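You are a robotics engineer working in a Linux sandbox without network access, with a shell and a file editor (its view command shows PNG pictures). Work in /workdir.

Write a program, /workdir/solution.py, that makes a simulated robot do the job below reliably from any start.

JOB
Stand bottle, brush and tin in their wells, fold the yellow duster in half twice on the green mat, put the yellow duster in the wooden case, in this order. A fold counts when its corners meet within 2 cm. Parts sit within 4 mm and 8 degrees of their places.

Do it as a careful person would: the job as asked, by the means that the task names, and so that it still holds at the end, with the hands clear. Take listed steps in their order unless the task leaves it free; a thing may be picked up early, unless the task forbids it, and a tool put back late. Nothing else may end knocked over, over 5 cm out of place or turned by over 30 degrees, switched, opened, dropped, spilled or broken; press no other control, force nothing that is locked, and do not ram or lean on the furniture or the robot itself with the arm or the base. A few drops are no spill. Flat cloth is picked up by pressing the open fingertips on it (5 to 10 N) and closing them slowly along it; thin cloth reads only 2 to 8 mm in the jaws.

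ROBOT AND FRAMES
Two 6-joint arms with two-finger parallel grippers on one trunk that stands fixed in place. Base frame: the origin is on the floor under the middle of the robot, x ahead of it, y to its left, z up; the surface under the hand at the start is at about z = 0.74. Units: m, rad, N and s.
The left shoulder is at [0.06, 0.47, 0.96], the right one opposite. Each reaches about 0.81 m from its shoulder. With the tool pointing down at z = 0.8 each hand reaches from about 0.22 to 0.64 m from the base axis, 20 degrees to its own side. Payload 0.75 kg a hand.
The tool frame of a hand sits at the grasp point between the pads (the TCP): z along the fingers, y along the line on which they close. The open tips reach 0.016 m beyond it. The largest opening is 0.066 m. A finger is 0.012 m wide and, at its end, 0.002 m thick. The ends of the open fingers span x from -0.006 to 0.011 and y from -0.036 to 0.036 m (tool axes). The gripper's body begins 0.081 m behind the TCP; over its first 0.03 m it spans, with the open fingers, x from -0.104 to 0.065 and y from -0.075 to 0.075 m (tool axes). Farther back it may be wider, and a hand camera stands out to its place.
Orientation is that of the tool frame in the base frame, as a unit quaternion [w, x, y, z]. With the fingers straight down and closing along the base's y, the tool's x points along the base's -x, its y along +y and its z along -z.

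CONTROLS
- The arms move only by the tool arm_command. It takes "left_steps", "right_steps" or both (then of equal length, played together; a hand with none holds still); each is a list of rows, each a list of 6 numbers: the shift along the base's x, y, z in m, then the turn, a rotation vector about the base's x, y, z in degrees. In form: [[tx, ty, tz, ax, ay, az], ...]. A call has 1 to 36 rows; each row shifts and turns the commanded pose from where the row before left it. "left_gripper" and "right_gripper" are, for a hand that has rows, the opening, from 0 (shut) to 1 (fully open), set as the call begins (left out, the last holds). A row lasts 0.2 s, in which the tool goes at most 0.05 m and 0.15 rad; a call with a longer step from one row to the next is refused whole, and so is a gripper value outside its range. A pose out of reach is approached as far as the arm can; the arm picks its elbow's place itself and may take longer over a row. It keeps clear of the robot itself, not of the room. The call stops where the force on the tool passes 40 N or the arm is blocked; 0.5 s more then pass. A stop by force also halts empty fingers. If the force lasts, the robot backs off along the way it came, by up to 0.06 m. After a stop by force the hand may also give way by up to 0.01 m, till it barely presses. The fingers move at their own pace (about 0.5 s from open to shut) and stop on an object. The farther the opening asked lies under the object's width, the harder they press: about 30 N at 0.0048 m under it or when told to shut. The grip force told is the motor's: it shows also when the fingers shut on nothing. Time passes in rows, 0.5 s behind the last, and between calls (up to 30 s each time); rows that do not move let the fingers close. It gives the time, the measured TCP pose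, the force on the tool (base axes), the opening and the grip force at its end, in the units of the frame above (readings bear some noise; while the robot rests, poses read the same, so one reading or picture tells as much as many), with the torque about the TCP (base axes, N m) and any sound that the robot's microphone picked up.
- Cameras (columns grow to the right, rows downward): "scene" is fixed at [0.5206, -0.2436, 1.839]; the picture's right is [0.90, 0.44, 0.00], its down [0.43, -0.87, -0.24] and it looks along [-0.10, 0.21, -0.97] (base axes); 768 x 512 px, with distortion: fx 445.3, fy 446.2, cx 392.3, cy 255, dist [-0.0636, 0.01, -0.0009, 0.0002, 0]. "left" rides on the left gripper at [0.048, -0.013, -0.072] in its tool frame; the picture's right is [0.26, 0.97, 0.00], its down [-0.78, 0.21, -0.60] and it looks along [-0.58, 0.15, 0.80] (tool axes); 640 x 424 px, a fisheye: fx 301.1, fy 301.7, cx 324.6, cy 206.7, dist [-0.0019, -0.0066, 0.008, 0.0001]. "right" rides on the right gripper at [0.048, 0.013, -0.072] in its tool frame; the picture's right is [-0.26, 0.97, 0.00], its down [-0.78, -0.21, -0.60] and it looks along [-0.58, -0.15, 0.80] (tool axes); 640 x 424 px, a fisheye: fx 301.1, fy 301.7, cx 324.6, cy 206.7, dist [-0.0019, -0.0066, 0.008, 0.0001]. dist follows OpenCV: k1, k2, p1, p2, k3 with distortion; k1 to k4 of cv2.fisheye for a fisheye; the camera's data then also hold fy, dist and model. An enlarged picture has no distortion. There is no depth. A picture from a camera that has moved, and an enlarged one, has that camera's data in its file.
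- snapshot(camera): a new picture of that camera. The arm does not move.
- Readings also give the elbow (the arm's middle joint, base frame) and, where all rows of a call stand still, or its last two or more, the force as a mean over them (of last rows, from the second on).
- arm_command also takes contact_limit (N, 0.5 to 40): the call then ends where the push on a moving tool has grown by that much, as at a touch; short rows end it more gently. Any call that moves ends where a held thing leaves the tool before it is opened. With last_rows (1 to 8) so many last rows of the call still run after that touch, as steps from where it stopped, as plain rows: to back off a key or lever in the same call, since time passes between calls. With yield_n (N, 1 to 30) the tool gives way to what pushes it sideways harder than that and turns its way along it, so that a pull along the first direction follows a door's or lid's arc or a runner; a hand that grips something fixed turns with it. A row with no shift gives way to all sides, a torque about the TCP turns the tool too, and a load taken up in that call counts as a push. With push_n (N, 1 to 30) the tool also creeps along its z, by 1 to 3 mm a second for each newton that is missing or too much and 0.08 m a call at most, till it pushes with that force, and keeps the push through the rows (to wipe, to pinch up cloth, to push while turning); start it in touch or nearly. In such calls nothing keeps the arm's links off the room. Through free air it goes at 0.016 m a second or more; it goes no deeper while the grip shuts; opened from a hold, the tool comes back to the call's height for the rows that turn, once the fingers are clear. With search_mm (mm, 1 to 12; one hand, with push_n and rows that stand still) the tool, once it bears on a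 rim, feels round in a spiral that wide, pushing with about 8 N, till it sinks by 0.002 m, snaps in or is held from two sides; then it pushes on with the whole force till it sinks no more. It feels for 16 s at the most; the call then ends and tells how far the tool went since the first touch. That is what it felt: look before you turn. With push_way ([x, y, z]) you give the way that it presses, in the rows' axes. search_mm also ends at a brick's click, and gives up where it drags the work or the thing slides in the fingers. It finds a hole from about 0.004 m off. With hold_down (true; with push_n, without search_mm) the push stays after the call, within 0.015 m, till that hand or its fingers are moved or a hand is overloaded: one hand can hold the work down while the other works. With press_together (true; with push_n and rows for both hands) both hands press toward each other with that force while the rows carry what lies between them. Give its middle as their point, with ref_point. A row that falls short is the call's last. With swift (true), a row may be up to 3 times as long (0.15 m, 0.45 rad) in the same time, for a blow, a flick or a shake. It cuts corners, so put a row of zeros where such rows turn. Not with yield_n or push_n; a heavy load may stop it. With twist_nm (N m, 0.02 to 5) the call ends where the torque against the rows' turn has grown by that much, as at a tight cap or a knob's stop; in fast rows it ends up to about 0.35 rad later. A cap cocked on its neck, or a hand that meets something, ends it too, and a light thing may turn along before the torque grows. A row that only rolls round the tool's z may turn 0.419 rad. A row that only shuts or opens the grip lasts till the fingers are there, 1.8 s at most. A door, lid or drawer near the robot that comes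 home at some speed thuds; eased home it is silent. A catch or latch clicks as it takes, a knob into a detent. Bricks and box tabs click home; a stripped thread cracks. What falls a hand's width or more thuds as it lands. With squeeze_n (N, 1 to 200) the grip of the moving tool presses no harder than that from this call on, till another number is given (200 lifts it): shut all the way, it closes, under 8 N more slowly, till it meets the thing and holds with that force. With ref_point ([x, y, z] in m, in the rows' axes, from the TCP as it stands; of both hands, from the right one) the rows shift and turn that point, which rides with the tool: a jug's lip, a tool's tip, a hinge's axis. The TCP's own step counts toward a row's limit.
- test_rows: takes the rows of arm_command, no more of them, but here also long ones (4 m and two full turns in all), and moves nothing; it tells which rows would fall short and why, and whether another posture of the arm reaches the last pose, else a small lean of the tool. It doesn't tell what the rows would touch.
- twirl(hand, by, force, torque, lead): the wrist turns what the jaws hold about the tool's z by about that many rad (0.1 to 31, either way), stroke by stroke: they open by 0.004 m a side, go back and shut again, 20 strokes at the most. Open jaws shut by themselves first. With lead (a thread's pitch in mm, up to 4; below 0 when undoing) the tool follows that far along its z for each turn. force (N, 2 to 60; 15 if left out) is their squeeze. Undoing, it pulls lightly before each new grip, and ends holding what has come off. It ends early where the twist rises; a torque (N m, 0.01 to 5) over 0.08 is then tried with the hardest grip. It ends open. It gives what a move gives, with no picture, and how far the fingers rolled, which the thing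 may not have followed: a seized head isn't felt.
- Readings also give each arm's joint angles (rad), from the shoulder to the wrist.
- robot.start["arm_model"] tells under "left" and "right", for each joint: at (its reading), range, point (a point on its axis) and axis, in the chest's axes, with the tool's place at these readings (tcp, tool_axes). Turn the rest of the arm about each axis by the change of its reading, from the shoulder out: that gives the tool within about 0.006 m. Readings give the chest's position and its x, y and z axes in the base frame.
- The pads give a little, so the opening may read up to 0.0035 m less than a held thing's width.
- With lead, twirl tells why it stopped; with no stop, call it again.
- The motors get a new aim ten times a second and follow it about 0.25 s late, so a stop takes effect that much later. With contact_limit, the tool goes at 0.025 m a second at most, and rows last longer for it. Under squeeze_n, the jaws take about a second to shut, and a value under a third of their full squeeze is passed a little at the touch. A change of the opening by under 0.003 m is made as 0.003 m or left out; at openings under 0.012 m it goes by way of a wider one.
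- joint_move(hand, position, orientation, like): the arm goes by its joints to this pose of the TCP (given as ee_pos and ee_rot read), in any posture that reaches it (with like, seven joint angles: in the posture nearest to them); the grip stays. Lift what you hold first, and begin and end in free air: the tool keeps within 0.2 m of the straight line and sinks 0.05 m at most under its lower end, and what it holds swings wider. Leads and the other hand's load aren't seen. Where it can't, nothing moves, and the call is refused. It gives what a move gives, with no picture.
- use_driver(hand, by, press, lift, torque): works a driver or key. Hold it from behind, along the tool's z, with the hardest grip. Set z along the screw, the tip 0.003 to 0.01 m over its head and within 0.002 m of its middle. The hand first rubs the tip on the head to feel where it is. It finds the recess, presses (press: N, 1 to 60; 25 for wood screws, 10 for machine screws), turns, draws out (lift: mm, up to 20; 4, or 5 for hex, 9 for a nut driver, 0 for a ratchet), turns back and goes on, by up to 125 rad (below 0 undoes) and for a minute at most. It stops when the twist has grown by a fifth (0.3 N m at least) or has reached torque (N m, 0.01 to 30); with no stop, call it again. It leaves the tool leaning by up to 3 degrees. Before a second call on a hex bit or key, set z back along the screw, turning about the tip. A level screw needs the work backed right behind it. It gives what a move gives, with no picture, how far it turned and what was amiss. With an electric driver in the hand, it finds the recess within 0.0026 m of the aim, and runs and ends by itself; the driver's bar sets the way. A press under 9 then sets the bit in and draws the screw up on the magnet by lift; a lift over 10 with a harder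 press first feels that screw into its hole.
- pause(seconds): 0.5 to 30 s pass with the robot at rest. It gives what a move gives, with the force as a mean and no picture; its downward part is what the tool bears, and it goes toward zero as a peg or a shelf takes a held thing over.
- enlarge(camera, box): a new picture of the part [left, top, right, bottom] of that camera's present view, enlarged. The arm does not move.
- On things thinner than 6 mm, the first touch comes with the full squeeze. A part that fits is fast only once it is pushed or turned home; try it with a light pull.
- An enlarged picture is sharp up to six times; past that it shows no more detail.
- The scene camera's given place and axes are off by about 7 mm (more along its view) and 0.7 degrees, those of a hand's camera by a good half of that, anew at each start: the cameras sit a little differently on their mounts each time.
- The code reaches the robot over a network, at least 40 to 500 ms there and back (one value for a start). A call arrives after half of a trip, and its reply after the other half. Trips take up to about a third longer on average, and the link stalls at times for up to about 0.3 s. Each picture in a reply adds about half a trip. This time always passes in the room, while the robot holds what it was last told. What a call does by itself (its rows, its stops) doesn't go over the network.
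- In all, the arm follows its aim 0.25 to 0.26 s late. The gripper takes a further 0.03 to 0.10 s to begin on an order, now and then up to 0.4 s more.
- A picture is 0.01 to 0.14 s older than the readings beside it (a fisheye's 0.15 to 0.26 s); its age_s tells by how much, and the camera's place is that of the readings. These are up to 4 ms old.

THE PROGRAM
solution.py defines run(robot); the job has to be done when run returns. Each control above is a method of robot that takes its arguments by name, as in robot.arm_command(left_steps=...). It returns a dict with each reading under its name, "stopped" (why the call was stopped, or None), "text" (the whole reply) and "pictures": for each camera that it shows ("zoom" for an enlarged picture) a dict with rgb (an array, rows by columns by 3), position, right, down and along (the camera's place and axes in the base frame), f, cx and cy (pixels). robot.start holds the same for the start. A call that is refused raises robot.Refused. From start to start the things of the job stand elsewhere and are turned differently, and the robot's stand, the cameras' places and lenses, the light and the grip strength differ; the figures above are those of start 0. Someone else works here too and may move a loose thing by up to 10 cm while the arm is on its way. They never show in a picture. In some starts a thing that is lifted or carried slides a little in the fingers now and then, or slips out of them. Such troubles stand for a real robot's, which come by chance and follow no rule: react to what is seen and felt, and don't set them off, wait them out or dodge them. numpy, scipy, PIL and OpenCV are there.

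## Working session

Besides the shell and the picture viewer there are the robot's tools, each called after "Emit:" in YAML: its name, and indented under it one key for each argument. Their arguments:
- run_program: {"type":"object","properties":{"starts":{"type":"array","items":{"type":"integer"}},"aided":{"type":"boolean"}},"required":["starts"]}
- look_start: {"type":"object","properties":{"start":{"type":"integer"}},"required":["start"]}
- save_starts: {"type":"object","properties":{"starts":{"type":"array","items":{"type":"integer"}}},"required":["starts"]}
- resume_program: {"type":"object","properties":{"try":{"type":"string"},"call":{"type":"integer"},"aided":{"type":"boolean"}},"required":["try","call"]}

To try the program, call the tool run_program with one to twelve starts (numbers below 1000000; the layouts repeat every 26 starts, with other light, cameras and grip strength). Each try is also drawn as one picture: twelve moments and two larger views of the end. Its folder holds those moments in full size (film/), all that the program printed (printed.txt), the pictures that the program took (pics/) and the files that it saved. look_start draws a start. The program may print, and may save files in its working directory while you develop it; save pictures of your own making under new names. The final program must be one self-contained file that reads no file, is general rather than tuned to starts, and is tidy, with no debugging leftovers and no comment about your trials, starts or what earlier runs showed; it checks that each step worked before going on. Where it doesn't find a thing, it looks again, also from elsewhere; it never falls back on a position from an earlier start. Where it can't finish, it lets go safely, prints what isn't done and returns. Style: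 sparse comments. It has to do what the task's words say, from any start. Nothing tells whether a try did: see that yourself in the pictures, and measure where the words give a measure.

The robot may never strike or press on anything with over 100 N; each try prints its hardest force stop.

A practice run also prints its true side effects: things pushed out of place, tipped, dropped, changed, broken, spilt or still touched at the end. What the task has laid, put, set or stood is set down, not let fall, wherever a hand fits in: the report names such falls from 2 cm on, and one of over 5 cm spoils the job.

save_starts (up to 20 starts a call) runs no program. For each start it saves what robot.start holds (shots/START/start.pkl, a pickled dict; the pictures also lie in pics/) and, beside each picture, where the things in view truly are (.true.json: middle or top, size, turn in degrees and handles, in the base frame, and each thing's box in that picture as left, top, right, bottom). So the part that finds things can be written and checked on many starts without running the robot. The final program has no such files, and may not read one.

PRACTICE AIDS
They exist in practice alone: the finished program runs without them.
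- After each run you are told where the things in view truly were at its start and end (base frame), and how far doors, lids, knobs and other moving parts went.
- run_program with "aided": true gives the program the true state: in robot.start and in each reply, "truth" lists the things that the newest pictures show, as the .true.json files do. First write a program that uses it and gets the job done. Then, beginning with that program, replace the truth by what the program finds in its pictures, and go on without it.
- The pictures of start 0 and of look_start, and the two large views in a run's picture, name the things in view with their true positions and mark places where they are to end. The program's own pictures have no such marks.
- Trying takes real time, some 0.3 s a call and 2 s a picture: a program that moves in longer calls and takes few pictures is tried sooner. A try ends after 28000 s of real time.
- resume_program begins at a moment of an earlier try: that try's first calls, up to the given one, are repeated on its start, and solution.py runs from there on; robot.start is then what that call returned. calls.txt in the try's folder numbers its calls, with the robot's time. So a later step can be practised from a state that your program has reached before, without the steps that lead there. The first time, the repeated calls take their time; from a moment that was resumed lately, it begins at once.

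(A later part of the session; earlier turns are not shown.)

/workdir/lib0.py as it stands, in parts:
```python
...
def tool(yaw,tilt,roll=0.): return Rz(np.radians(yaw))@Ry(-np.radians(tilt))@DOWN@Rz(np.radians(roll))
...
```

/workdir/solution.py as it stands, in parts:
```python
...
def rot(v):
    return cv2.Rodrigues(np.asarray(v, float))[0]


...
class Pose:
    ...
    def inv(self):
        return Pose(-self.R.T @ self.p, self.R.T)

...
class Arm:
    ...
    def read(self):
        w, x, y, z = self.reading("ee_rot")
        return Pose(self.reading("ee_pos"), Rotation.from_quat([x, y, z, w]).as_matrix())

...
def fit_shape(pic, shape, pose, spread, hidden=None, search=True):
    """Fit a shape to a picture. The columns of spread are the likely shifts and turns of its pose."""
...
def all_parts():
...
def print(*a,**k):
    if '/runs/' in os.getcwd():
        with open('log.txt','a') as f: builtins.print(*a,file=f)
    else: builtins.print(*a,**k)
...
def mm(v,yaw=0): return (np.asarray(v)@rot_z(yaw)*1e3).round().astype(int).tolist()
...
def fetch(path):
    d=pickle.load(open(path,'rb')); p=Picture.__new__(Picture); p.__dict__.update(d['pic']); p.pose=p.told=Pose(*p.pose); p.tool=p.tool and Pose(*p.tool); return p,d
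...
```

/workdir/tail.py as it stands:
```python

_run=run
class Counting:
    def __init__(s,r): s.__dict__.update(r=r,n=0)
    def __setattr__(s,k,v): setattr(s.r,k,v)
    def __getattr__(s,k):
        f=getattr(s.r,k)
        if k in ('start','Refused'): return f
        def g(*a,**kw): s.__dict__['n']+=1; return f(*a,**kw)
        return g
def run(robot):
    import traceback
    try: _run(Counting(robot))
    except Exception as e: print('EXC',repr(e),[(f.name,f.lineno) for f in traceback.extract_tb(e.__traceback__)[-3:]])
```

```bash
cd /workdir; cat src/e_parts.py; cat src/c_fit.py | sed -n 1,140p; ls runs/149_start274 runs/149_start260 | grep -v pics | head -80; cat src/z_*.py | head -80
```

```text
# ---------------------------------------------------------------- room for the hand

def lattice(low, high, gap):
    axes = [np.linspace(a, b, int((b - a) / gap) + 2) for a, b in zip(low, high)]
    points = np.stack(np.meshgrid(*axes), -1).reshape(-1, 3)
    return points[((points == low) | (points == high)).any(1)]


HAND_BODY = np.vstack([lattice([-0.04, -0.075, -0.15], [0.04, 0.075, -0.081], 0.026),
                       lattice([-0.104, -0.028, -0.16], [-0.04, 0.028, -0.081], 0.026),
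                       lattice([0.03, -0.025, -0.11], [0.065, 0.025, -0.065], 0.02)])
FINGER = np.array([[x, y, z] for z in np.r_[16:-20:-5, -28:-65:-12]
                   for x in np.linspace(np.interp(z, [-58, 16], [-17, -1.5]), np.interp(z, [-40, 16], [19, 8.5]), 3)
                   for y in (0, np.interp(z, [-40, 16], [22, 2]))]) / 1e3


def hand_points(width):
    finger = FINGER + [0, width / 2, 0]
    return np.vstack([HAND_BODY, finger, finger * [1, -1, 1]])


class Solid:
    """An upright prism with rounded sides, standing on the origin of its pose."""

    def __init__(self, pose, half, height, radius=0.0):
        self.pose, self.half, self.height, self.radius = pose, np.array(half), height, radius

    def distance(self, points):
        p = (points - self.pose.p) @ self.pose.R
        side = np.abs(p[..., :2]) - self.half
        side = norm(side.clip(0)) + side.max(-1).clip(None, 0) - self.radius
        top = np.abs(p[..., 2] - self.height / 2) - self.height / 2
        return np.hypot(side.clip(0), top.clip(0)) + np.maximum(side, top).clip(None, 0)


FURNITURE = [Solid(Pose(), [0.18, 0.8], 0.86), Solid(Pose(), [2, 2], TABLE - 0.006)]


def case_solids(case):
    x, y = CASE_HALF - WALL / 2
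    return [Solid(case @ Pose([k * x, 0, 0]), [WALL / 2, y], CASE_HIGH) for k in (-1, 1)] + \
           [Solid(case @ Pose([0, k * y, 0]), [x, WALL / 2], CASE_HIGH) for k in (-1, 1)]


def room(poses, points, solids):
    """The least gap between points that ride on the poses and the solids."""
    points = np.vstack([pose @ points for pose in poses])
    return min(solid.distance(points).min() for solid in solids + FURNITURE)


def rolled(pose, angle):
    return Pose(pose.p, rot(np.cross(UP, pose.R[:, 1]) * angle) @ pose.R)


# ---------------------------------------------------------------- the parts

YAWS = np.arange(24) * np.pi / 12
ON_SIDE, ON_END = rot([np.pi / 2, 0, 0]), rot_y(np.pi / 2)


def silhouette(pic, points):
    """Where a convex thing shows in the picture."""
    mask = np.zeros_like(pic.hidden)
    if ((points - pic.pose.p) @ pic.pose.R[:, 2]).max() > 0:
        cv2.fillConvexPoly(mask, cv2.convexHull(np.clip(pic.project(points), -3e3, 3e3).astype(np.int32)), 255)
    return mask > 0


def cover(pic, points):
    pic.hidden[silhouette(pic, points)] = 255


def pad_misfit(pic, pose):
    """The share of the brush's picture where its dark red pad is missing, or shows though it should not."""
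    pad, wood, around = (silhouette(pic, pose @ corners_of(UP * (low + high) / 2, np.r_[BRUSH_HALF + more, (high - low) / 2]))
                         for low, high, more in [(0, PAD, 0), (PAD, 0.038, 0), (-0.01, 0.048, 0.01)])
    if (pose.inv() @ pic.pose.p)[2] > PAD:
        pad &= ~wood
    red, warm, _ = tones(pic.rgb).transpose(2, 0, 1)
    return ((red - warm > 0.4) != pad)[around & (pic.hidden == 0)].sum() / max((pad | wood).sum(), 1)


def fallen(pose):
    return pose.lean > 0.6


class Part:
    """A thing that goes into a well. Its pose is that of its foot; a long one lies along its x."""

    def __init__(self, name, shapes, fallen_shape, half, radius, height, hold, mark):
        self.name, self.shapes, self.fallen_shape = name, shapes, fallen_shape
        self.half, self.radius, self.height, self.hold, self.mark = np.array(half), radius, height, hold, mark
        self.width, self.round, self.middle = 2 * (half[1] + radius), radius > 0, UP * min(hold, height / 2)
        self.pose, self.seated = None, False
        self.well = Pose([WELL_X, WELL_Y[name], FLOOR], rot_z(np.pi / 2))
        rims = [ring(radius, z, 12) if self.round else rectangle(self.half, z, 0.015, 0) for z in (0, height / 2, height)]
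        self.points = np.vstack([rim[0] for rim in rims])

    @property
    def solid(self):
        return Solid(self.pose, self.half, self.height, self.radius)

    def hull(self, pose):
        return pose @ (self.points + unit(self.points * [1, 1, 0]) * 0.002)

    def span(self, hand):
        return self.width if self.round else np.ptp(self.points @ hand.R[:, 1])

    def resting(self, R, spot):
        """Its pose with these axes and its middle over the spot."""
        return Pose(spot - R @ self.middle * [1, 1, 0] - UP * (self.points @ R.T)[:, 2].min(), R)

    def alike(self, pose):
        """The poses in which it looks the same as in this one."""
        return [pose @ Pose(R=rot_z(a)) for a in (YAWS if self.round else YAWS[::12])]

    def like(self, pose, other):
        """The pose, among those that look the same, that is turned most like the other."""
        turn = wrap((pose.inv() @ other).yaw)
        return pose @ Pose(R=rot_z(turn if self.round else turn - wrap(turn, np.pi)))

    def grasps(self):
        """The hand's poses on it as it is now, in its own frame, each with its tilt."""
        if not fallen(self.pose):
            return [(tilt, Pose(UP * self.hold - axes @ [0.003, 0, 0.004], axes))
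                    for tilt in np.radians([0, 8, 16, 24, 32, 40, -8, -16]) for axes in [tool_axes(0, tilt)]]
        level = [axis for axis in self.pose.R.T[1:2 if self.round else 3] if abs(axis[2]) < 0.7]
        return [(tilt / 3, self.pose.inv() @ Pose(self.pose @ self.middle - axes @ [0.003, 0, 0.008], axes))
                for axis in level for side in (-1, 1) for tilt in np.radians(np.arange(-50, 60, 10))
                for axes in [tool_axes(heading(axis) + side * np.pi / 2, tilt)]]

    def fit(self, pic, pose, spread):
        shapes = [self.fallen_shape] if fallen(pose) else self.shapes
        fits = [fit_shape(pic, shape, pose, spread, pic.hidden) for shape in shapes]
        return next((fit for fit in fits if fit.share > 0.6), max(fits, key=lambda fit: fit.share))

    def spot(self, pic, near, shift, turn, doubt=0.006):
        """The fit of its shape near a pose, and the pose found, resting in the same way."""
        fit = self.fit(pic, near, np.hstack([np.diag(level_spread(shift, turn)), sway(pic, near, 0.003, doubt)]))
        R = near.R if self.round and not fallen(near) else rot_z(heading(fit.pose.R @ near.R[0])) @ near.R
        return fit, Pose(fit.pose @ (UP * self.hold) - R @ UP * self.hold, R)

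    def guesses(self, pic, low, high):
        """Places where a patch of the part's size and colour stands out on all sides."""
        cue, z, inner, outer = self.mark
        view = TopView(pic, low, high, TABLE + z, 0.002)
        feature = cue(*sample(tones(cv2.GaussianBlur(pic.rgb, (0, 0), 1)), view.pixels).transpose(2, 0, 1))
        clear = view.seen & (sample(pic.hidden, view.pixels) == 0)
        x, y = np.mgrid[-28:29, -28:29] * view.cell
        found = []
        for yaw in [0.0] if self.round else np.arange(12) * np.pi / 12:
            u, v = x * np.cos(yaw) + y * np.sin(yaw), y * np.cos(yaw) - x * np.sin(yaw)
            out = np.hypot(u, v) - self.radius if self.round else np.maximum(np.abs(u) - self.half[0], np.abs(v) - self.half[1])
            sector = np.round(np.arctan2(v / self.width, u / (self.half[0] + self.radius) / 2) * 4 / np.pi) % 8
            inside, around = ((out > a) & (out < b) for a, b in (inner, outer))
            zones = [inside] + [around & (sector == k) for k in range(8)]
            inside, *around = [cv2.filter2D(feature, -1, np.float32(zone / zone.sum())) for zone in zones]
            steps = np.sort(inside - around, 0)
            score = (0.3 * steps[0] + 0.4 * steps[1] + 0.3 * steps[2]) * clear
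            peaks = np.argwhere((score == cv2.dilate(score, np.ones((21, 21)))) & (score > 0.07))
            found += [(score[i, j], Pose(at_height(view.point(j, i), TABLE), rot_z(yaw))) for i, j in peaks]
        best = []
        for score, pose in sorted(found, key=lambda f: -f[0]):
            if len(best) < 3 and all(norm(pose.p - other.p) > 0.02 for other in best):
                best.append(pose)
        return best

    def find(self, pic, low, high, closer, floor, upset):
        """Where it is in that area, or None. closer takes a picture of a place, and floor tells the height there."""
        found = []
        for guess in self.guesses(pic, low, high):
            view = closer(guess.p)
            tries = [(Pose(at_height(guess.p, floor(guess.p)), guess.R), 0.003, 0.1)]
            if upset:
                spot = pic.on_plane(pic.project(guess.p + UP * self.mark[1]), TABLE + self.width)
                tries += [(self.resting(rot_z(yaw) @ R, at_height(spot, floor(spot))), 0.012, 0.2) for yaw in YAWS[::2]
                          for R in ([ON_END] if self.round else [ON_SIDE, ON_SIDE @ ON_SIDE, ON_END])]
            for i, (near, shift, turn) in enumerate(tries):
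                fit, pose = self.spot(view, near, shift, turn, 0.003)
                if fit.share > 0.4 and fit.count > 14:
                    score = fit.share - 1 / np.sqrt(fit.count) + 0.05 * (i == 0)
                    score -= 1.5 * pad_misfit(view, fit.pose) if upset and not self.round else 0
                    found.append((score, Pose(at_height(pose.p, near.p[2]), pose.R)))
            upset and (keep(view, f'upset{self.name}{len(found)}', guess=guess.p), print('upset', mm(guess.p)[:2], [('%.2f' % s, round(np.degrees(p.lean))) for s, p in sorted(found, key=lambda f: -f[0])[:4]]))  #dev
            if found and (not upset or max(score for score, _ in found) > 0.6):
                break
        score, pose = max(found, key=lambda option: option[0], default=(0, None))
        return pose if not upset or score > 0.45 else None


def all_parts():
    blue = lambda red, warm, light: 3 * np.clip(-0.1 - red - warm, 0, 0.7)
    pale = lambda red, warm, light: 3 * np.minimum(red, 0.1) + 2 * warm + 1.2 * light
    lid = lambda red, warm, light: red - 1.5 * warm + 1.2 * light
    return [Part("bottle", [bottle_shape], fallen_bottle_shape, [0, 0], BOTTLE_R, 0.084, 0.04,
                 (blue, 0.06, (-0.008, 0.001), (0.01, 0.02))),
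            Part("brush", [brush_shape], fallen_brush_shape, BRUSH_HALF, 0, 0.038, 0.029,
                 (pale, 0.038, (-0.012, -0.002), (0.002, 0.014))),
            Part("tin", [tin_shape, glaring_tin_shape], fallen_tin_shape, [0, 0], TIN_R, 0.034, 0.027,
                 (lid, 0.034, (-0.01, -0.002), (0.003, 0.01)))]


# ---------------------------------------------------------------- fitting shapes to pictures

def tones(rgb):
    """Log red/green, log green/blue and log brightness."""
    v = np.log(np.asarray(rgb, np.float32) + 6)
    return np.stack([v[..., 0] - v[..., 1], v[..., 1] - v[..., 2], v.mean(-1)], -1)


def sample(image, pixels):
    uv = np.asarray(pixels, np.float32)
    grid = uv.reshape(len(uv), -1, 2)
    out = cv2.remap(image, grid[..., 0], grid[..., 1], cv2.INTER_LINEAR, borderMode=cv2.BORDER_REPLICATE)
    return out.reshape(uv.shape[:-1] + image.shape[2:])


class Edges:
    """Points on a shape's edges, with their direction, a way into the shape and the tone step to expect."""

    def __init__(self):
        self.parts = []

    def add(self, points, along, inward, step, keep=True, either=0):
        rows = np.hstack([np.broadcast_to(v, points.shape) for v in (points, along, inward, step, either)])
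        self.parts.append(rows[np.broadcast_to(keep, len(rows))])

    def table(self):
        return np.split(np.vstack(self.parts), [3, 6, 9], 1)


def strength(change, step):
    """A change of tone, weighed by the step expected and by the weights for a step either way."""
    return (change * step[..., :3]).sum(-1) + norm(change * step[..., 3:])


class Fit:
    def __init__(self, pose, info, share, count, error):
        self.pose, self.info, self.share, self.count, self.error = pose, info, share, count, error


def seen_edges(pic, shape, pose, hidden):
    points, along, inward, step = shape(pose.inv() @ pic.pose.p).table()
    uv = pic.project(pose @ points)
    t = unit(pic.project(pose @ (points + 1e-4 * along)) - uv)
    n = t[:, ::-1] * [-1, 1]
    n *= np.sign(((pic.project(pose @ (points + 1e-4 * inward)) - uv) * n).sum(1))[:, None]
    keep = pic.holds(uv, 4) & ((pose @ points - pic.pose.p) @ pic.pose.R[:, 2] > 0.01)
    if hidden is not None:
        keep &= sample(hidden, uv) == 0
    return points[keep], uv[keep], n[keep], step[keep]


def pixel_slopes(pic, pose, points, uv, spread):
    return np.stack([pic.project(pose.nudged(s * 1e-3) @ points) - uv for s in spread.T], -1) * 1e3


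def search_shape(pic, shape, pose, spread, hidden):
    """Cross-entropy search, coarse to fine, for the pose whose edges show the expected contrast."""
    rng = np.random.default_rng(0)
    k = spread.shape[1]
    mean, cov = np.zeros(k), np.eye(k)
    for _ in range(7):
        at = pose.nudged(spread @ mean)
        points, uv, n, step = seen_edges(pic, shape, at, hidden)
        if len(points) < 12:
            break
        few = slice(None, None, len(points) // 160 + 1)
        points, uv, n, step = points[few], uv[few], n[few], step[few]
        slopes = pixel_slopes(pic, at, points, uv, spread)
        tries = rng.multivariate_normal(np.zeros(k), cov, 900)
        moves = np.einsum("ijk,mk->mij", slopes, tries)
        scale = np.clip(0.5 * np.sqrt(((moves * n).sum(-1) ** 2).mean()), 1.5, 12)
        image = tones(cv2.GaussianBlur(pic.rgb, (0, 0), scale / 2))
        contrast = sample(image, uv + moves + scale * n) - sample(image, uv + moves - scale * n)
        score = np.clip(strength(contrast, step), -0.3, 1).mean(1) - 0.002 * ((tries + mean) ** 2).sum(1)
        best = tries[np.argsort(-score)[:40]]
        mean, cov = mean + best.mean(0), 0.8 * np.cov(best.T).reshape(k, k) + 0.12 * cov
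    return mean


def match_edges(image, uv, n, step, reach):
    """Offset along each normal of the nearest edge with the expected tone step; NaN where there is none."""
    s = np.arange(-reach - 2, reach + 2.25, 0.5)
    line = uv[:, None] + s[:, None] * n[:, None]
    side = n[:, None, ::-1] * [-1, 1]
    rgb = sum(sample(image, line + d * side) for d in (-1.5, -0.5, 0.5, 1.5)) / 4
    tone = tones(rgb)
    contrast = strength(tone[:, 8:] - tone[:, :-8], step[:, None])
    slope = norm(rgb[:, 6:-2] - rgb[:, 2:-6])
    s = s[4:-4]
    peak = (slope[:, 1:-1] >= slope[:, :-2]) & (slope[:, 1:-1] > slope[:, 2:]) & (contrast[:, 1:-1] > 0.35)
    worth = np.minimum(contrast, 1.5) * np.sqrt(slope) * np.exp(-0.7 * (s / reach) ** 2)
    i, rows = np.where(peak, worth[:, 1:-1], -1).argmax(1) + 1, np.arange(len(uv))
    a, b, c = slope[rows, i - 1], slope[rows, i], slope[rows, i + 1]
    return np.where(peak.any(1), s[i] + 0.25 * (c - a) / np.maximum(2 * b - a - c, 1e-6), np.nan)


def fit_shape(pic, shape, pose, spread, hidden=None, search=True):
    """Fit a shape to a picture. The columns of spread are the likely shifts and turns of its pose."""
    spread = np.diag(spread) if np.ndim(spread) == 1 else spread
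    spread = spread[:, norm(spread.T) > 0]
    u = search_shape(pic, shape, pose, spread, hidden) if search else np.zeros(spread.shape[1])
    image = cv2.GaussianBlur(pic.rgb.astype(np.float32), (0, 0), 0.7)
    for reach in (6, 4, 3, 2.5):
        at = pose.nudged(spread @ u)
        points, uv, n, step = seen_edges(pic, shape, at, hidden)
        offset = match_edges(image, uv, n, step, reach) if len(points) else np.zeros(0)
        found = np.isfinite(offset)
        if found.sum() < 8:
            return Fit(pose, np.zeros((6, 6)), 0.0, 0, np.inf)
        full = np.einsum("ijk,ij->ik", pixel_slopes(pic, at, points, uv, np.eye(6) * 0.01), n)[found] * 100
        slopes, offset, du = full @ spread, offset[found], np.zeros(len(u))
        for width in np.array([1, 0.6, 0.4, 0.3]) * reach:
            weight = 0.25 / (1 + ((offset - slopes @ du) / width) ** 2) ** 2
            normal = slopes.T @ (slopes * weight[:, None]) + np.eye(len(u))
            du = np.linalg.solve(normal, slopes.T @ (weight * offset) - u)
        u = u + du
    left = np.abs(offset - slopes @ du)
    good = left < 1.5
    return Fit(pose.nudged(spread @ u), full.T @ (full * weight[:, None]), good.sum() / len(points),
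               int(good.sum()), np.sqrt(np.mean(np.minimum(left, 1.5) ** 2)))


def sway(pic, pose, shift, turn):
    """The spread of a shape's seeming pose that comes from an uncertain camera."""
    spread = np.diag([shift] * 3 + [turn] * 3)
    spread[:3, 3:] = turn * np.cross(np.eye(3), pose.p - pic.pose.p).T
    return spread


# ---------------------------------------------------------------- shapes of the case and the parts

CASE_HALF, CASE_HIGH, WALL, FLOOR = np.array([0.13, 0.105]), 0.028, 0.006, 0.005
INSERT_X, INSERT_TOP = 0.0672, 0.019
WELL_X = 0.097
WELL_Y = {"bottle": 0.0735, "brush": 0.0019, "tin": -0.0716}
PLAY = 0.0013
BOTTLE_R, TIN_R = 0.016, 0.02
BRUSH_HALF = np.array([0.04, 0.015])
runs/149_start260:
al1.pkl
al2.pkl
al3.pkl
al4.pkl
al5.pkl
al6.pkl
before20.pkl
belowl.pkl
belowr.pkl
bottle01_see.pkl
bottle02_see.pkl
bottle03_see.pkl
bottle04_over.pkl
bottle05_over.pkl
bottle06_over.pkl
bottle07_well.pkl
brush08_see.pkl
brush09_see.pkl
brush10_see.pkl
brush11_over.pkl
brush12_over.pkl
brush13_over.pkl
brush14_over.pkl
brush15_over.pkl
brush16_over.pkl
brush17_over.pkl
brush18_over.pkl
brush19_over.pkl
brush20_over.pkl
brush21_over.pkl
brush22_over.pkl
brush23_over.pkl
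brush24_over.pkl
brush25_over.pkl
brush26_over.pkl
brush27_over.pkl
brush28_over.pkl
brush29_see.pkl
brush30_see.pkl
brush31_see.pkl
brush32_see.pkl
brush33_see.pkl
brush34_over.pkl
brush35_over.pkl
brush36_over.pkl
brush37_well.pkl
calls.txt
case.pkl
film
film.png
locate0.pkl
log.txt
marks.txt
mat.pkl
printed.txt
solution.py
tgt.pkl
tin38_see.pkl
tin39_see.pkl
tin40_see.pkl
tin41_over.pkl
tin42_over.pkl
tin43_over.pkl
tin44_well.pkl
up20.pkl
upsetbrush21.pkl

runs/149_start274:
al1.pkl
al2.pkl
al3.pkl
before20.pkl
belowl.pkl
belowr.pkl
bottle04_see.pkl
bottle05_see.pkl
bottle06_see.pkl
bottle07_over.pkl
bottle08_over.pklcat: 'src/z_*.py': No such file or directory
```

```bash
cd /workdir; cat mk.sh; ls *.py; sed -n 1,70p $(ls src/../dev*.py 2>/dev/null | head -1); grep -n "def keep" -A14 solution.py; grep -n "def check(" -A14 solution.py; grep -n "class Picture" -A32 solution.py
```

```text
#!/bin/bash
cd /workdir; cat src/[a-y]_*.py dev.py "$@" tail.py > solution.py; python3 -m py_compile solution.py
_y.py
base.py
crop.py
cz.py
dev.py
e27.py
e28.py
e29.py
e30.py
e31.py
e32.py
e33.py
e34.py
e35.py
e36.py
e37.py
e38.py
e39.py
e40.py
e41.py
e42.py
e43.py
e43b.py
e44.py
e45.py
e46.py
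e47.py
e48.py
ed.py
exp.py
f2.py
film.py
final.py
kin.py
lg.py
lib0.py
lint.py
mont.py
mp.py
p1.py
p2.py
p3.py
pin.py
q1.py
r1.py
r2.py
rg.py
rg2.py
rg3.py
rs.py
rt.py
show.py
solution.py
sp.py
st.py
t1.py
t10.py
t11.py
t12.py
t13.py
t14.py
t15.py
t16.py
t17.py
t18.py
t19.py
t2.py
t20.py
t21.py
t22.py
t23.py
t24.py
t3.py
t4.py
t5.py
t6.py
t7.py
t8.py
t9.py
tail.py
tp.py
tp2.py
tp3.py
v1.py
v2.py
v3.py
v4.py
v5.py
x1.py
x2.py
x3.py
x4.py
xp.py
y1.py
import os, builtins
def print(*a,**k):
    if '/runs/' in os.getcwd():
        with open('log.txt','a') as f: builtins.print(*a,file=f)
    else: builtins.print(*a,**k)
START=int(os.getcwd().split('start')[-1]) if '/runs/' in os.getcwd() else 0
np.set_printoptions(precision=3,suppress=True,linewidth=200)
import pickle, json
def dump(tag,arm,goal=None):
    r=arm.pose; s=''
    if goal is not None: g=goal.gap(r); s=f'err {np.round(g[:3]*1e3,1)} {np.round(np.degrees(g[3:]),1)}'
    print(tag,arm.side[0],'t',arm.rig.state['t'],r.p.round(4),s,'F',arm.reading('force'),'w',arm.width,arm.rig.state['stopped'] or '')
def thing(r,name,key='centre'):
    return next((t for t in r['truth'] if t['name']==name and key in t),None)
def cube(c,r):
    return np.array(c)+np.array([[a,b,d] for a in(-1,1) for b in(-1,1) for d in(-1,1)])*r
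def load(path):
    p=json.load(open(path+'.json')); p['rgb']=cv2.imread(path+'.png')[...,::-1].copy(); return Picture(p)
def save_state(rig,case,name='state.pkl',**more):
    o=rig.overview
    pickle.dump(dict(arms=[(a.offsets,a.mount_error,a.mount.p,a.mount.R) for a in rig.arms],case=(case.p,case.R),view=(o.pose.p,o.pose.R),start=rig.robot.start,**more),open(name,'wb'))
def restore(robot,path):
    d=pickle.load(open(path,'rb')); now=robot.start; robot.start=d['start']; rig=Rig(robot); robot.start=now
    rig.state=robot.pause(seconds=.5)
    for a,(o,m,p,R) in zip(rig.arms,d['arms']):
        a.offsets,a.mount_error,a.mount=o,m,Pose(p,R); a.resync()
    rig.overview.pose=Pose(*d['view'])
    return rig,Pose(*d['case']),d
def surveyed(robot):
    rig=Rig(robot); rig.park(); f=f'/workdir/cache/{START}.pkl'
    if os.path.exists(f):
        d=pickle.load(open(f,'rb'))
        for a,(o,m,p,R) in zip(rig.arms,d['arms']):
            a.q=a.q+o-a.offsets; a.offsets,a.mount_error=o,m
        rig.overview.pose=Pose(*d['view']); return rig,Pose(*d['case'])
    sv=Survey(rig,find_case(rig)); sv.run(); save_state(rig,sv.case); return rig,sv.case
def true_corners(rig):
    if 'truth' not in rig.robot.start: rig.true=np.zeros((4,3)); return rig.true
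    t=thing(rig.robot.enlarge(camera='scene',box=rig.overview.box(cube(getattr(rig,'where',[.42,.05,TABLE]),[.25,.35,0]))),'yellow duster'); rig.true=np.array(t['own_corners']) if t and 'own_corners' in t else np.zeros((4,3)); return rig.true
def mm(v,yaw=0): return (np.asarray(v)@rot_z(yaw)*1e3).round().astype(int).tolist()
def gaps(rig,tag,yaw,pairs):
    if 'truth' not in rig.robot.start: return
    k=true_corners(rig); d=k[:,None]-k; open('marks.txt','a').write(f'{tag.split()[0]}:{rig.robot.n} '); print(tag,[mm(k[i]-k[j],yaw) for i,j in pairs],*(['max %.0f/%.0f'%(norm(d[...,:2]).max()*1e3,norm(d).max()*1e3)] if len(pairs)>2 else []))
def keep(pic,name,**more):
    pickle.dump(dict(pic=pic.__dict__|dict(rgb=pic.rgb,pose=(pic.pose.p,pic.pose.R),told=None,tool=(pic.tool.p,pic.tool.R) if getattr(pic,'tool',None) else None),**more),open(name+'.pkl','wb'))
def fetch(path):
    d=pickle.load(open(path,'rb')); p=Picture.__new__(Picture); p.__dict__.update(d['pic']); p.pose=p.told=Pose(*p.pose); p.tool=p.tool and Pose(*p.tool); return p,d
NAMES=dict(bottle='fluid bottle',brush='record brush',tin='putty tin',case='wooden case')
def tcase(r):
    t=thing(r,'wooden case','top')
    if t: R=rot_z(np.radians(t['yaw']+90)); return Pose(np.array(t['top'])+R@[.029,0,-.005],R)
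def tpose(t,name):
    return Pose(np.array(t['centre'])-UP*t['size'][2]/2,rot_z(np.radians(t['yaw']+90*(name=='case'))))
def check(b,part):
    if 'truth' not in b.rig.robot.start: return ''
    r=b.rig.robot.snapshot(camera='left')
    t,c=thing(r,NAMES[part.name]),tcase(r)
    return 'T%s/%d'%(mm((c@part.well).p-tpose(t,part.name).p),t['tilt']) if t and c else 'T?'
ALL=[(0,3),(1,3),(2,3)]
def cloth_ready(robot):
    rig,case=surveyed(robot); b=Bench(rig,case); b.parts=[]; b.see_case=lambda guess=None: b.set_case(guess or b.case)
    b.slide(Pose([.40,.52,TABLE])); del b.see_case
    return rig,b
2273:def keep(pic,name,**more):
2274-    pickle.dump(dict(pic=pic.__dict__|dict(rgb=pic.rgb,pose=(pic.pose.p,pic.pose.R),told=None,tool=(pic.tool.p,pic.tool.R) if getattr(pic,'tool',None) else None),**more),open(name+'.pkl','wb'))
2275-def fetch(path):
2276-    d=pickle.load(open(path,'rb')); p=Picture.__new__(Picture); p.__dict__.update(d['pic']); p.pose=p.told=Pose(*p.pose); p.tool=p.tool and Pose(*p.tool); return p,d
2277-NAMES=dict(bottle='fluid bottle',brush='record brush',tin='putty tin',case='wooden case')
2278-def tcase(r):
2279-    t=thing(r,'wooden case','top')
2280-    if t: R=rot_z(np.radians(t['yaw']+90)); return Pose(np.array(t['top'])+R@[.029,0,-.005],R)
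2281-def tpose(t,name):
2282-    return Pose(np.array(t['centre'])-UP*t['size'][2]/2,rot_z(np.radians(t['yaw']+90*(name=='case'))))
2283-def check(b,part):
2284-    if 'truth' not in b.rig.robot.start: return ''
2285-    r=b.rig.robot.snapshot(camera='left')
2286-    t,c=thing(r,NAMES[part.name]),tcase(r)
2287-    return 'T%s/%d'%(mm((c@part.well).p-tpose(t,part.name).p),t['tilt']) if t and c else 'T?'
2283:def check(b,part):
2284-    if 'truth' not in b.rig.robot.start: return ''
2285-    r=b.rig.robot.snapshot(camera='left')
2286-    t,c=thing(r,NAMES[part.name]),tcase(r)
2287-    return 'T%s/%d'%(mm((c@part.well).p-tpose(t,part.name).p),t['tilt']) if t and c else 'T?'
2288-ALL=[(0,3),(1,3),(2,3)]
2289-def cloth_ready(robot):
2290-    rig,case=surveyed(robot); b=Bench(rig,case); b.parts=[]; b.see_case=lambda guess=None: b.set_case(guess or b.case)
2291-    b.slide(Pose([.40,.52,TABLE])); del b.see_case
2292-    return rig,b
2293-
2294-_run=run
2295-class Counting:
2296-    def __init__(s,r): s.__dict__.update(r=r,n=0)
2297-    def __setattr__(s,k,v): setattr(s.r,k,v)
125:class Picture:
126-    def __init__(self, data):
127-        self.rgb = np.asarray(data["rgb"])
128-        u, _, v = np.linalg.svd(np.array([data["right"], data["down"], data["along"]], float).T)
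129-        self.told = self.pose = Pose(data["position"], u @ v)
130-        self.focal = np.array([data["f"], data.get("fy", data["f"])], float)
131-        self.middle = np.array([data["cx"], data["cy"]], float)
132-        self.model = data.get("model")
133-        self.dist = np.array(data.get("dist", np.zeros(5)), float)
134-        self.size = np.array(self.rgb.shape[1::-1])
135-        self.hidden, self.tool = np.zeros(self.rgb.shape[:2], np.uint8), None
136-
137-    def project(self, points, pose=None):
138-        pose = pose or self.pose
139-        c = (np.asarray(points, float) - pose.p) @ pose.R
140-        xy, z = c[..., :2], c[..., 2:]
141-        if self.model == "fisheye":
142-            r = norm(xy)[..., None] + 1e-12
143-            t = np.arctan2(r, z)
144-            xy = xy / r * t * (1 + np.polyval(np.r_[self.dist[3::-1], 0], t * t))
145-        else:
146-            xy = xy / np.maximum(z, 1e-3)
147-            if self.dist.any():
148-                k1, k2, p1, p2, k3 = self.dist
149-                r2 = (xy ** 2).sum(-1, keepdims=True)
150-                skew = 2 * xy * (xy @ [p2, p1])[..., None] + r2 * [p2, p1]
151-                xy = xy * (1 + np.polyval([k3, k2, k1, 0], np.minimum(r2, 1.5))) + skew
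152-        return xy * self.focal + self.middle
153-
154-    def rays(self, pixels):
155-        pixels = np.asarray(pixels, float)
156-        q = ((pixels - self.middle) / self.focal).reshape(-1, 1, 2)
157-        if self.model == "fisheye":
```

```bash
cd /workdir; cat > ih.py <<'E'
import sys,glob,time
exec(open('solution.py').read().split('_run=run')[0])
parts={p.name:p for p in all_parts()}
def one(part,pic,hand,sw):
    x,y,z=pic.tool.R.T
    t=Pose(pic.tool.p,rot(y*sw)@pic.tool.R)
    pose=t@hand.inv()
    turn = lambda axis: np.r_[np.cross(axis, pose.p - pic.tool.p), axis]
    spread = np.array([np.r_[x * 0.003, 0, 0, 0], np.r_[y * 0.0007, 0, 0, 0], np.r_[z * 0.004, 0, 0, 0], turn(x) * 0.004, turn(y) * 0.1, turn(z) * 0.006]).T
    f=max((fit_shape(pic,s,pose,spread,pic.hidden) for s in part.shapes),key=lambda f:f.share)
    return '%.2f/%d/%d'%(f.share,f.count,np.degrees(f.pose.lean))
ims=[]
for f in sorted(glob.glob('runs/149_start274/bottle*_over.pkl'))+sorted(glob.glob('runs/149_start260/brush*_over.pkl'))[:8]+sorted(glob.glob('runs/149_start260/brush*_over.pkl'))[-4:]:
    pic,d=fetch(f); part=parts[f.split('/')[-1][:-11]]; pic.hidden=pic.hidden.copy()
    hand=Pose(*d['hand'])
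    print(f[9:],[one(part,pic,hand,s) for s in (-.6,-.3,0,.3,.6)])
    ims.append(cv2.resize(pic.rgb,(400,265)))
while len(ims)%4: ims.append(ims[0]*0)
cv2.imwrite('m.png',np.vstack([np.hstack(ims[i:i+4]) for i in range(0,len(ims),4)])[...,::-1])
E
time python3 ih.py
```

```text
start274/bottle07_over.pkl ['0.00/0/33', '0.00/0/16', '0.50/31/3', '0.11/10/14', '0.13/12/33']
start274/bottle08_over.pkl ['0.00/0/34', '0.30/9/11', '0.48/30/0', '0.45/30/0', '0.09/8/30']
start274/bottle09_over.pkl ['0.00/0/35', '0.27/13/9', '0.32/23/5', '0.46/37/9', '0.51/43/12']
start274/bottle10_over.pkl ['0.11/5/37', '0.23/13/7', '0.33/25/9', '0.36/28/14', '0.34/27/16']
start274/bottle11_over.pkl ['0.14/8/41', '0.16/10/6', '0.22/15/0', '0.32/26/21', '0.33/28/23']
start274/bottle12_over.pkl ['0.08/4/36', '0.16/10/5', '0.20/14/0', '0.29/23/21', '0.30/25/24']
start274/bottle13_over.pkl ['0.08/4/35', '0.16/10/5', '0.21/14/1', '0.36/29/22', '0.36/30/24']
start274/bottle14_over.pkl ['0.06/3/35', '0.20/12/5', '0.20/14/0', '0.33/27/22', '0.62/58/33']
start274/bottle15_over.pkl ['0.09/4/38', '0.25/13/21', '0.00/0/0', '0.00/0/18', '0.00/0/35']
start260/brush11_over.pkl ['0.18/9/31', '0.49/24/8', '0.45/37/1', '0.40/31/6', '0.21/13/21']
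start260/brush12_over.pkl ['0.45/22/32', '0.42/33/9', '0.55/43/7', '0.49/38/14', '0.48/37/16']
start260/brush13_over.pkl ['0.23/10/35', '0.39/17/10', '0.49/38/0', '0.42/31/6', '0.23/17/36']
start260/brush14_over.pkl ['0.49/22/28', '0.53/24/9', '0.53/40/1', '0.53/39/4', '0.50/30/18']
start260/brush15_over.pkl ['0.44/17/34', '0.26/19/18', '0.43/30/2', '0.46/32/4', '0.52/30/46']
start260/brush16_over.pkl ['0.47/19/33', '0.46/19/19', '0.46/31/2', '0.43/30/31', '0.28/16/44']
start260/brush17_over.pkl ['0.37/16/34', '0.44/30/3', '0.51/34/1', '0.42/25/7', '0.41/19/16']
start260/brush18_over.pkl ['0.00/0/34', '0.34/14/11', '0.15/9/11', '0.25/14/25', '0.22/11/33']
start260/brush28_over.pkl ['0.00/0/34', '0.19/13/11', '0.41/25/1', '0.27/16/12', '0.60/30/47']
start260/brush34_over.pkl ['0.63/33/30', '0.79/57/0', '0.76/55/0', '0.75/54/1', '0.35/23/26']
start260/brush35_over.pkl ['0.26/13/33', '0.49/33/14', '0.77/55/0', '0.79/57/0', '0.66/43/23']
start260/brush36_over.pkl ['0.50/30/32', '0.74/34/18', '0.76/55/0', '0.70/57/2', '0.69/46/21']
real	0m13.273s
user	0m12.617s
sys	0m1.024s
```

View /workdir/m.png

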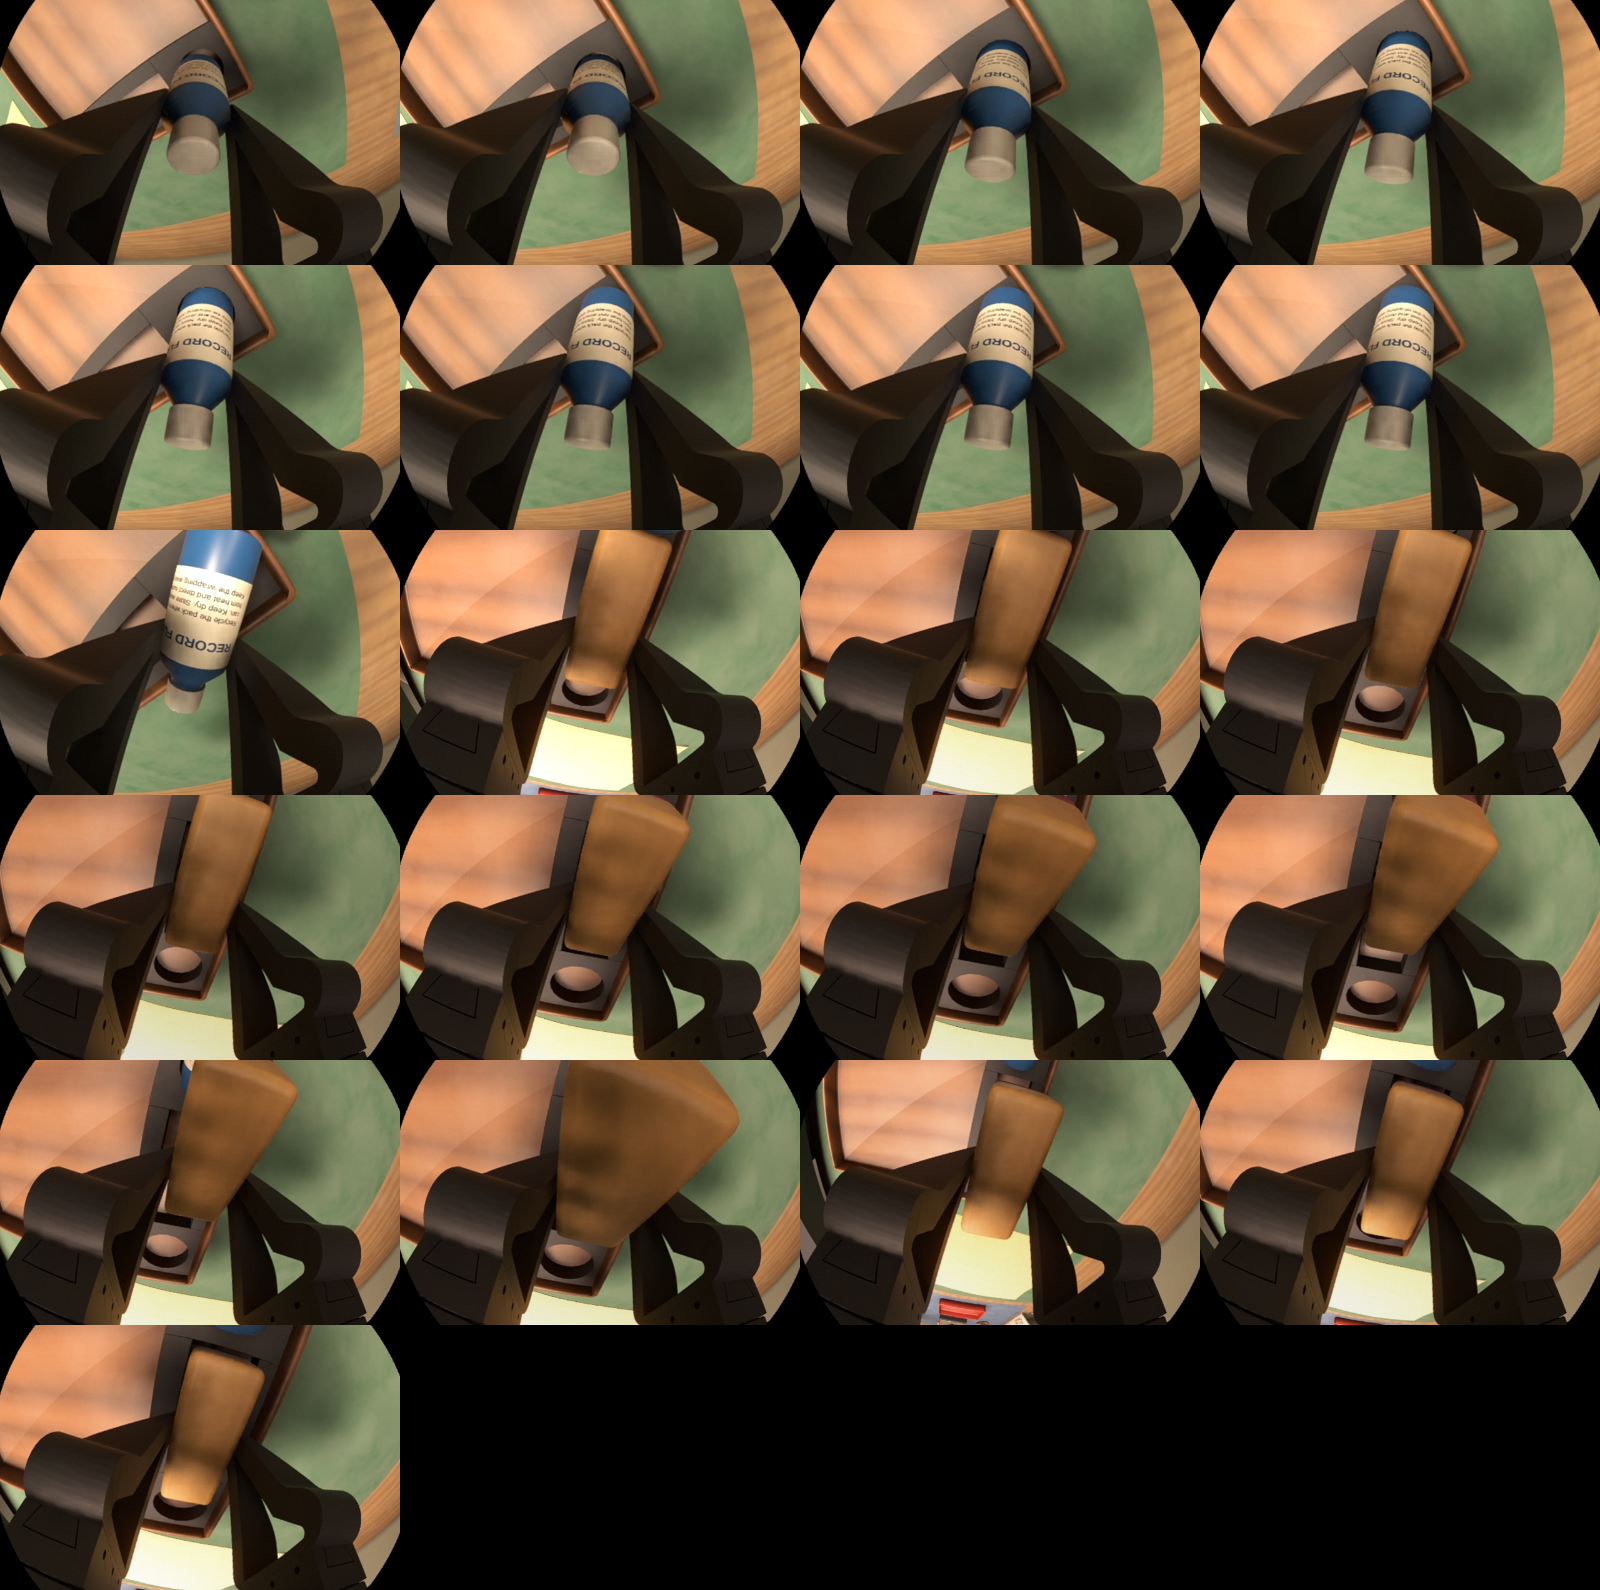

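```bash
cd /workdir; cat > ih.py <<'E'
import sys,glob,time
from multiprocessing import Pool
exec(open('solution.py').read().split('_run=run')[0])
cv2.setNumThreads(1)
parts={p.name:p for p in all_parts()}
def one(part,pic,hand,sw,dx,dz,k=1):
    x,y,z=pic.tool.R.T
    t=Pose(pic.tool.p+x*dx+z*dz,rot(y*sw)@pic.tool.R)
    pose=t@hand.inv()
    turn = lambda axis: np.r_[np.cross(axis, pose.p - pic.tool.p), axis]
    spread = np.array([np.r_[x * 0.003*k, 0, 0, 0], np.r_[y * 0.0007, 0, 0, 0], np.r_[z * 0.004*k, 0, 0, 0], turn(x) * 0.004, turn(y) * 0.1*k, turn(z) * 0.006]).T
    f=max((fit_shape(pic,s,pose,spread,pic.hidden) for s in part.shapes),key=lambda f:f.share)
    h=hand.inv()@(f.pose.inv()@pic.tool)
    return f.share,'%.2f/%d/%d%s s%.1f,%d,%d'%(f.share,f.count,np.degrees(f.pose.lean),mm(h.p)[::2],sw,dx*1e3,dz*1e3)
def go(f):
    pic,d=fetch(f); part=parts[f.split('/')[-1][:-11]]
    hand=Pose(*d['hand'])
    r=[one(part,pic,hand,s,dx,dz,1.5) for s in (-.4,0,.4) for dx in (-.012,0,.012) for dz in (0,.01)]
    return f[9:]+' '+one(part,pic,hand,0,0,0)[1]+' | '+' | '.join(s for _,s in sorted(r)[::-1][:3])
fs=sorted(glob.glob('runs/149_start274/bottle*_over.pkl'))+sorted(glob.glob('runs/149_start260/brush*_over.pkl'))[:8]+sorted(glob.glob('runs/149_start260/brush*_over.pkl'))[-4:]
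with Pool(8) as p: print('\n'.join(p.map(go,fs)))
E
nproc; time OMP_NUM_THREADS=1 OPENBLAS_NUM_THREADS=1 python3 ih.py; cat runs/14[4-9]_*/log.txt | grep -o " [01]\.[0-9]/[01]\.[0-9]/[0-9]* T" | cut -c2-4 | sort | uniq -c; cat runs/14[4-9]_*/log.txt | grep "^well" | awk '{print substr($2,1,3)}' | sort | uniq -c
```

```text
2
start274/bottle07_over.pkl 0.50/31/3[-7, -4] s0.0,0,0 | 0.72/55/0[-1, -21] s0.0,0,10 | 0.72/57/0[-1, -23] s0.4,0,10 | 0.72/57/0[-1, -23] s-0.4,-12,10
start274/bottle08_over.pkl 0.48/30/0[0, -1] s0.0,0,0 | 0.74/59/2[6, -16] s-0.4,0,0 | 0.72/59/3[9, -20] s0.0,-12,0 | 0.72/58/2[6, -15] s0.4,0,0
start274/bottle09_over.pkl 0.32/23/5[-2, -2] s0.0,0,0 | 0.78/72/15[11, -19] s0.4,-12,10 | 0.77/71/15[11, -19] s0.4,-12,0 | 0.76/70/15[11, -19] s0.4,0,10
start274/bottle10_over.pkl 0.33/25/9[-3, -2] s0.0,0,0 | 0.79/74/22[12, -18] s0.4,0,10 | 0.79/74/22[12, -18] s0.4,-12,0 | 0.79/74/22[12, -17] s0.4,0,0
start274/bottle11_over.pkl 0.22/15/0[3, 1] s0.0,0,0 | 0.75/71/30[12, -16] s0.4,0,0 | 0.74/70/30[12, -16] s0.4,0,10 | 0.74/70/30[12, -16] s0.4,-12,0
start274/bottle12_over.pkl 0.20/14/0[4, 1] s0.0,0,0 | 0.68/65/32[12, -16] s0.4,-12,0 | 0.68/65/31[12, -16] s0.4,12,10 | 0.68/65/31[12, -16] s0.4,0,0
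start274/bottle13_over.pkl 0.21/14/1[4, 1] s0.0,0,0 | 0.71/67/32[12, -16] s0.4,12,10 | 0.71/67/32[12, -16] s0.4,12,0 | 0.71/67/32[12, -16] s0.4,0,10
start274/bottle14_over.pkl 0.20/14/0[4, 2] s0.0,0,0 | 0.64/60/33[12, -16] s0.4,12,10 | 0.64/60/33[12, -16] s0.4,0,0 | 0.63/59/33[13, -16] s0.4,-12,10
start274/bottle15_over.pkl 0.00/0/0[0, 0] s0.0,0,0 | 0.30/17/18[-14, -6] s0.0,12,0 | 0.29/16/18[-14, -6] s-0.4,12,0 | 0.28/15/5[-19, -25] s0.4,12,10
start260/brush11_over.pkl 0.45/37/1[4, -3] s0.0,0,0 | 0.65/32/1[-14, -5] s-0.4,12,10 | 0.65/32/1[-14, -5] s-0.4,0,10 | 0.62/40/5[-14, -4] s0.4,12,10
start260/brush12_over.pkl 0.55/43/7[3, 4] s0.0,0,0 | 0.94/46/2[-18, -3] s0.0,12,10 | 0.92/45/2[-18, -2] s0.0,12,0 | 0.92/45/2[-18, -2] s-0.4,12,10
start260/brush13_over.pkl 0.49/38/0[5, 0] s0.0,0,0 | 0.68/34/8[-21, -9] s0.0,12,10 | 0.68/34/8[-21, -9] s0.0,12,0 | 0.66/33/10[-21, -9] s0.4,12,0
start260/brush14_over.pkl 0.53/40/1[-4, 4] s0.0,0,0 | 0.75/36/2[-13, 5] s-0.4,12,10 | 0.75/36/2[-13, 5] s-0.4,12,0 | 0.74/34/5[-6, 4] s-0.4,0,10
start260/brush15_over.pkl 0.43/30/2[4, 10] s0.0,0,0 | 0.80/47/25[-22, -7] s0.4,12,10 | 0.80/47/25[-22, -7] s0.4,12,0 | 0.55/26/9[-15, 15] s-0.4,12,10
start260/brush16_over.pkl 0.46/31/2[2, 14] s0.0,0,0 | 0.74/43/31[-22, -6] s0.4,12,0 | 0.57/39/4[12, 2] s0.0,-12,10 | 0.55/36/3[10, 10] s0.0,-12,0
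start260/brush17_over.pkl 0.51/34/1[3, 3] s0.0,0,0 | 0.54/28/0[11, -1] s0.0,-12,0 | 0.49/33/0[3, 3] s0.0,0,0 | 0.49/33/0[3, 2] s0.0,0,10
start260/brush18_over.pkl 0.15/9/11[0, -8] s0.0,0,0 | 0.66/31/1[19, -16] s-0.4,-12,0 | 0.64/30/1[19, -15] s0.0,-12,10 | 0.60/29/1[14, -14] s-0.4,0,0
start260/brush28_over.pkl 0.41/25/1[4, 0] s0.0,0,0 | 0.71/27/4[12, -1] s0.4,-12,10 | 0.65/26/6[11, 1] s0.4,-12,0 | 0.65/26/2[10, -2] s0.0,-12,0
start260/brush34_over.pkl 0.76/55/0[0, 0] s0.0,0,0 | 0.81/58/0[0, 0] s0.0,-12,0 | 0.78/56/1[0, 1] s0.4,-12,10 | 0.76/55/1[0, 1] s0.4,12,0
start260/brush35_over.pkl 0.77/55/0[0, 0] s0.0,0,0 | 0.79/57/0[0, 0] s0.4,-12,0 | 0.78/56/1[0, 0] s-0.4,0,10 | 0.78/56/0[0, 0] s0.4,12,0
start260/brush36_over.pkl 0.76/55/0[0, 0] s0.0,0,0 | 0.77/55/0[0, 0] s0.0,12,10 | 0.77/55/0[0, 0] s0.0,0,10 | 0.77/55/0[0, 0] s0.0,-12,10
      1 0.0
      4 0.2
      7 0.3
      4 0.4
     22 0.5
     20 0.6
      6 0.7
     24 0.8
     47 0.9
     71 1.0
      1 0.2
      1 0.4
      4 0.5
      9 0.6
     20 0.7
     17 0.8
     63 0.9
     29 1.0
real	0m25.654s
user	0m47.419s
sys	0m1.914s
```

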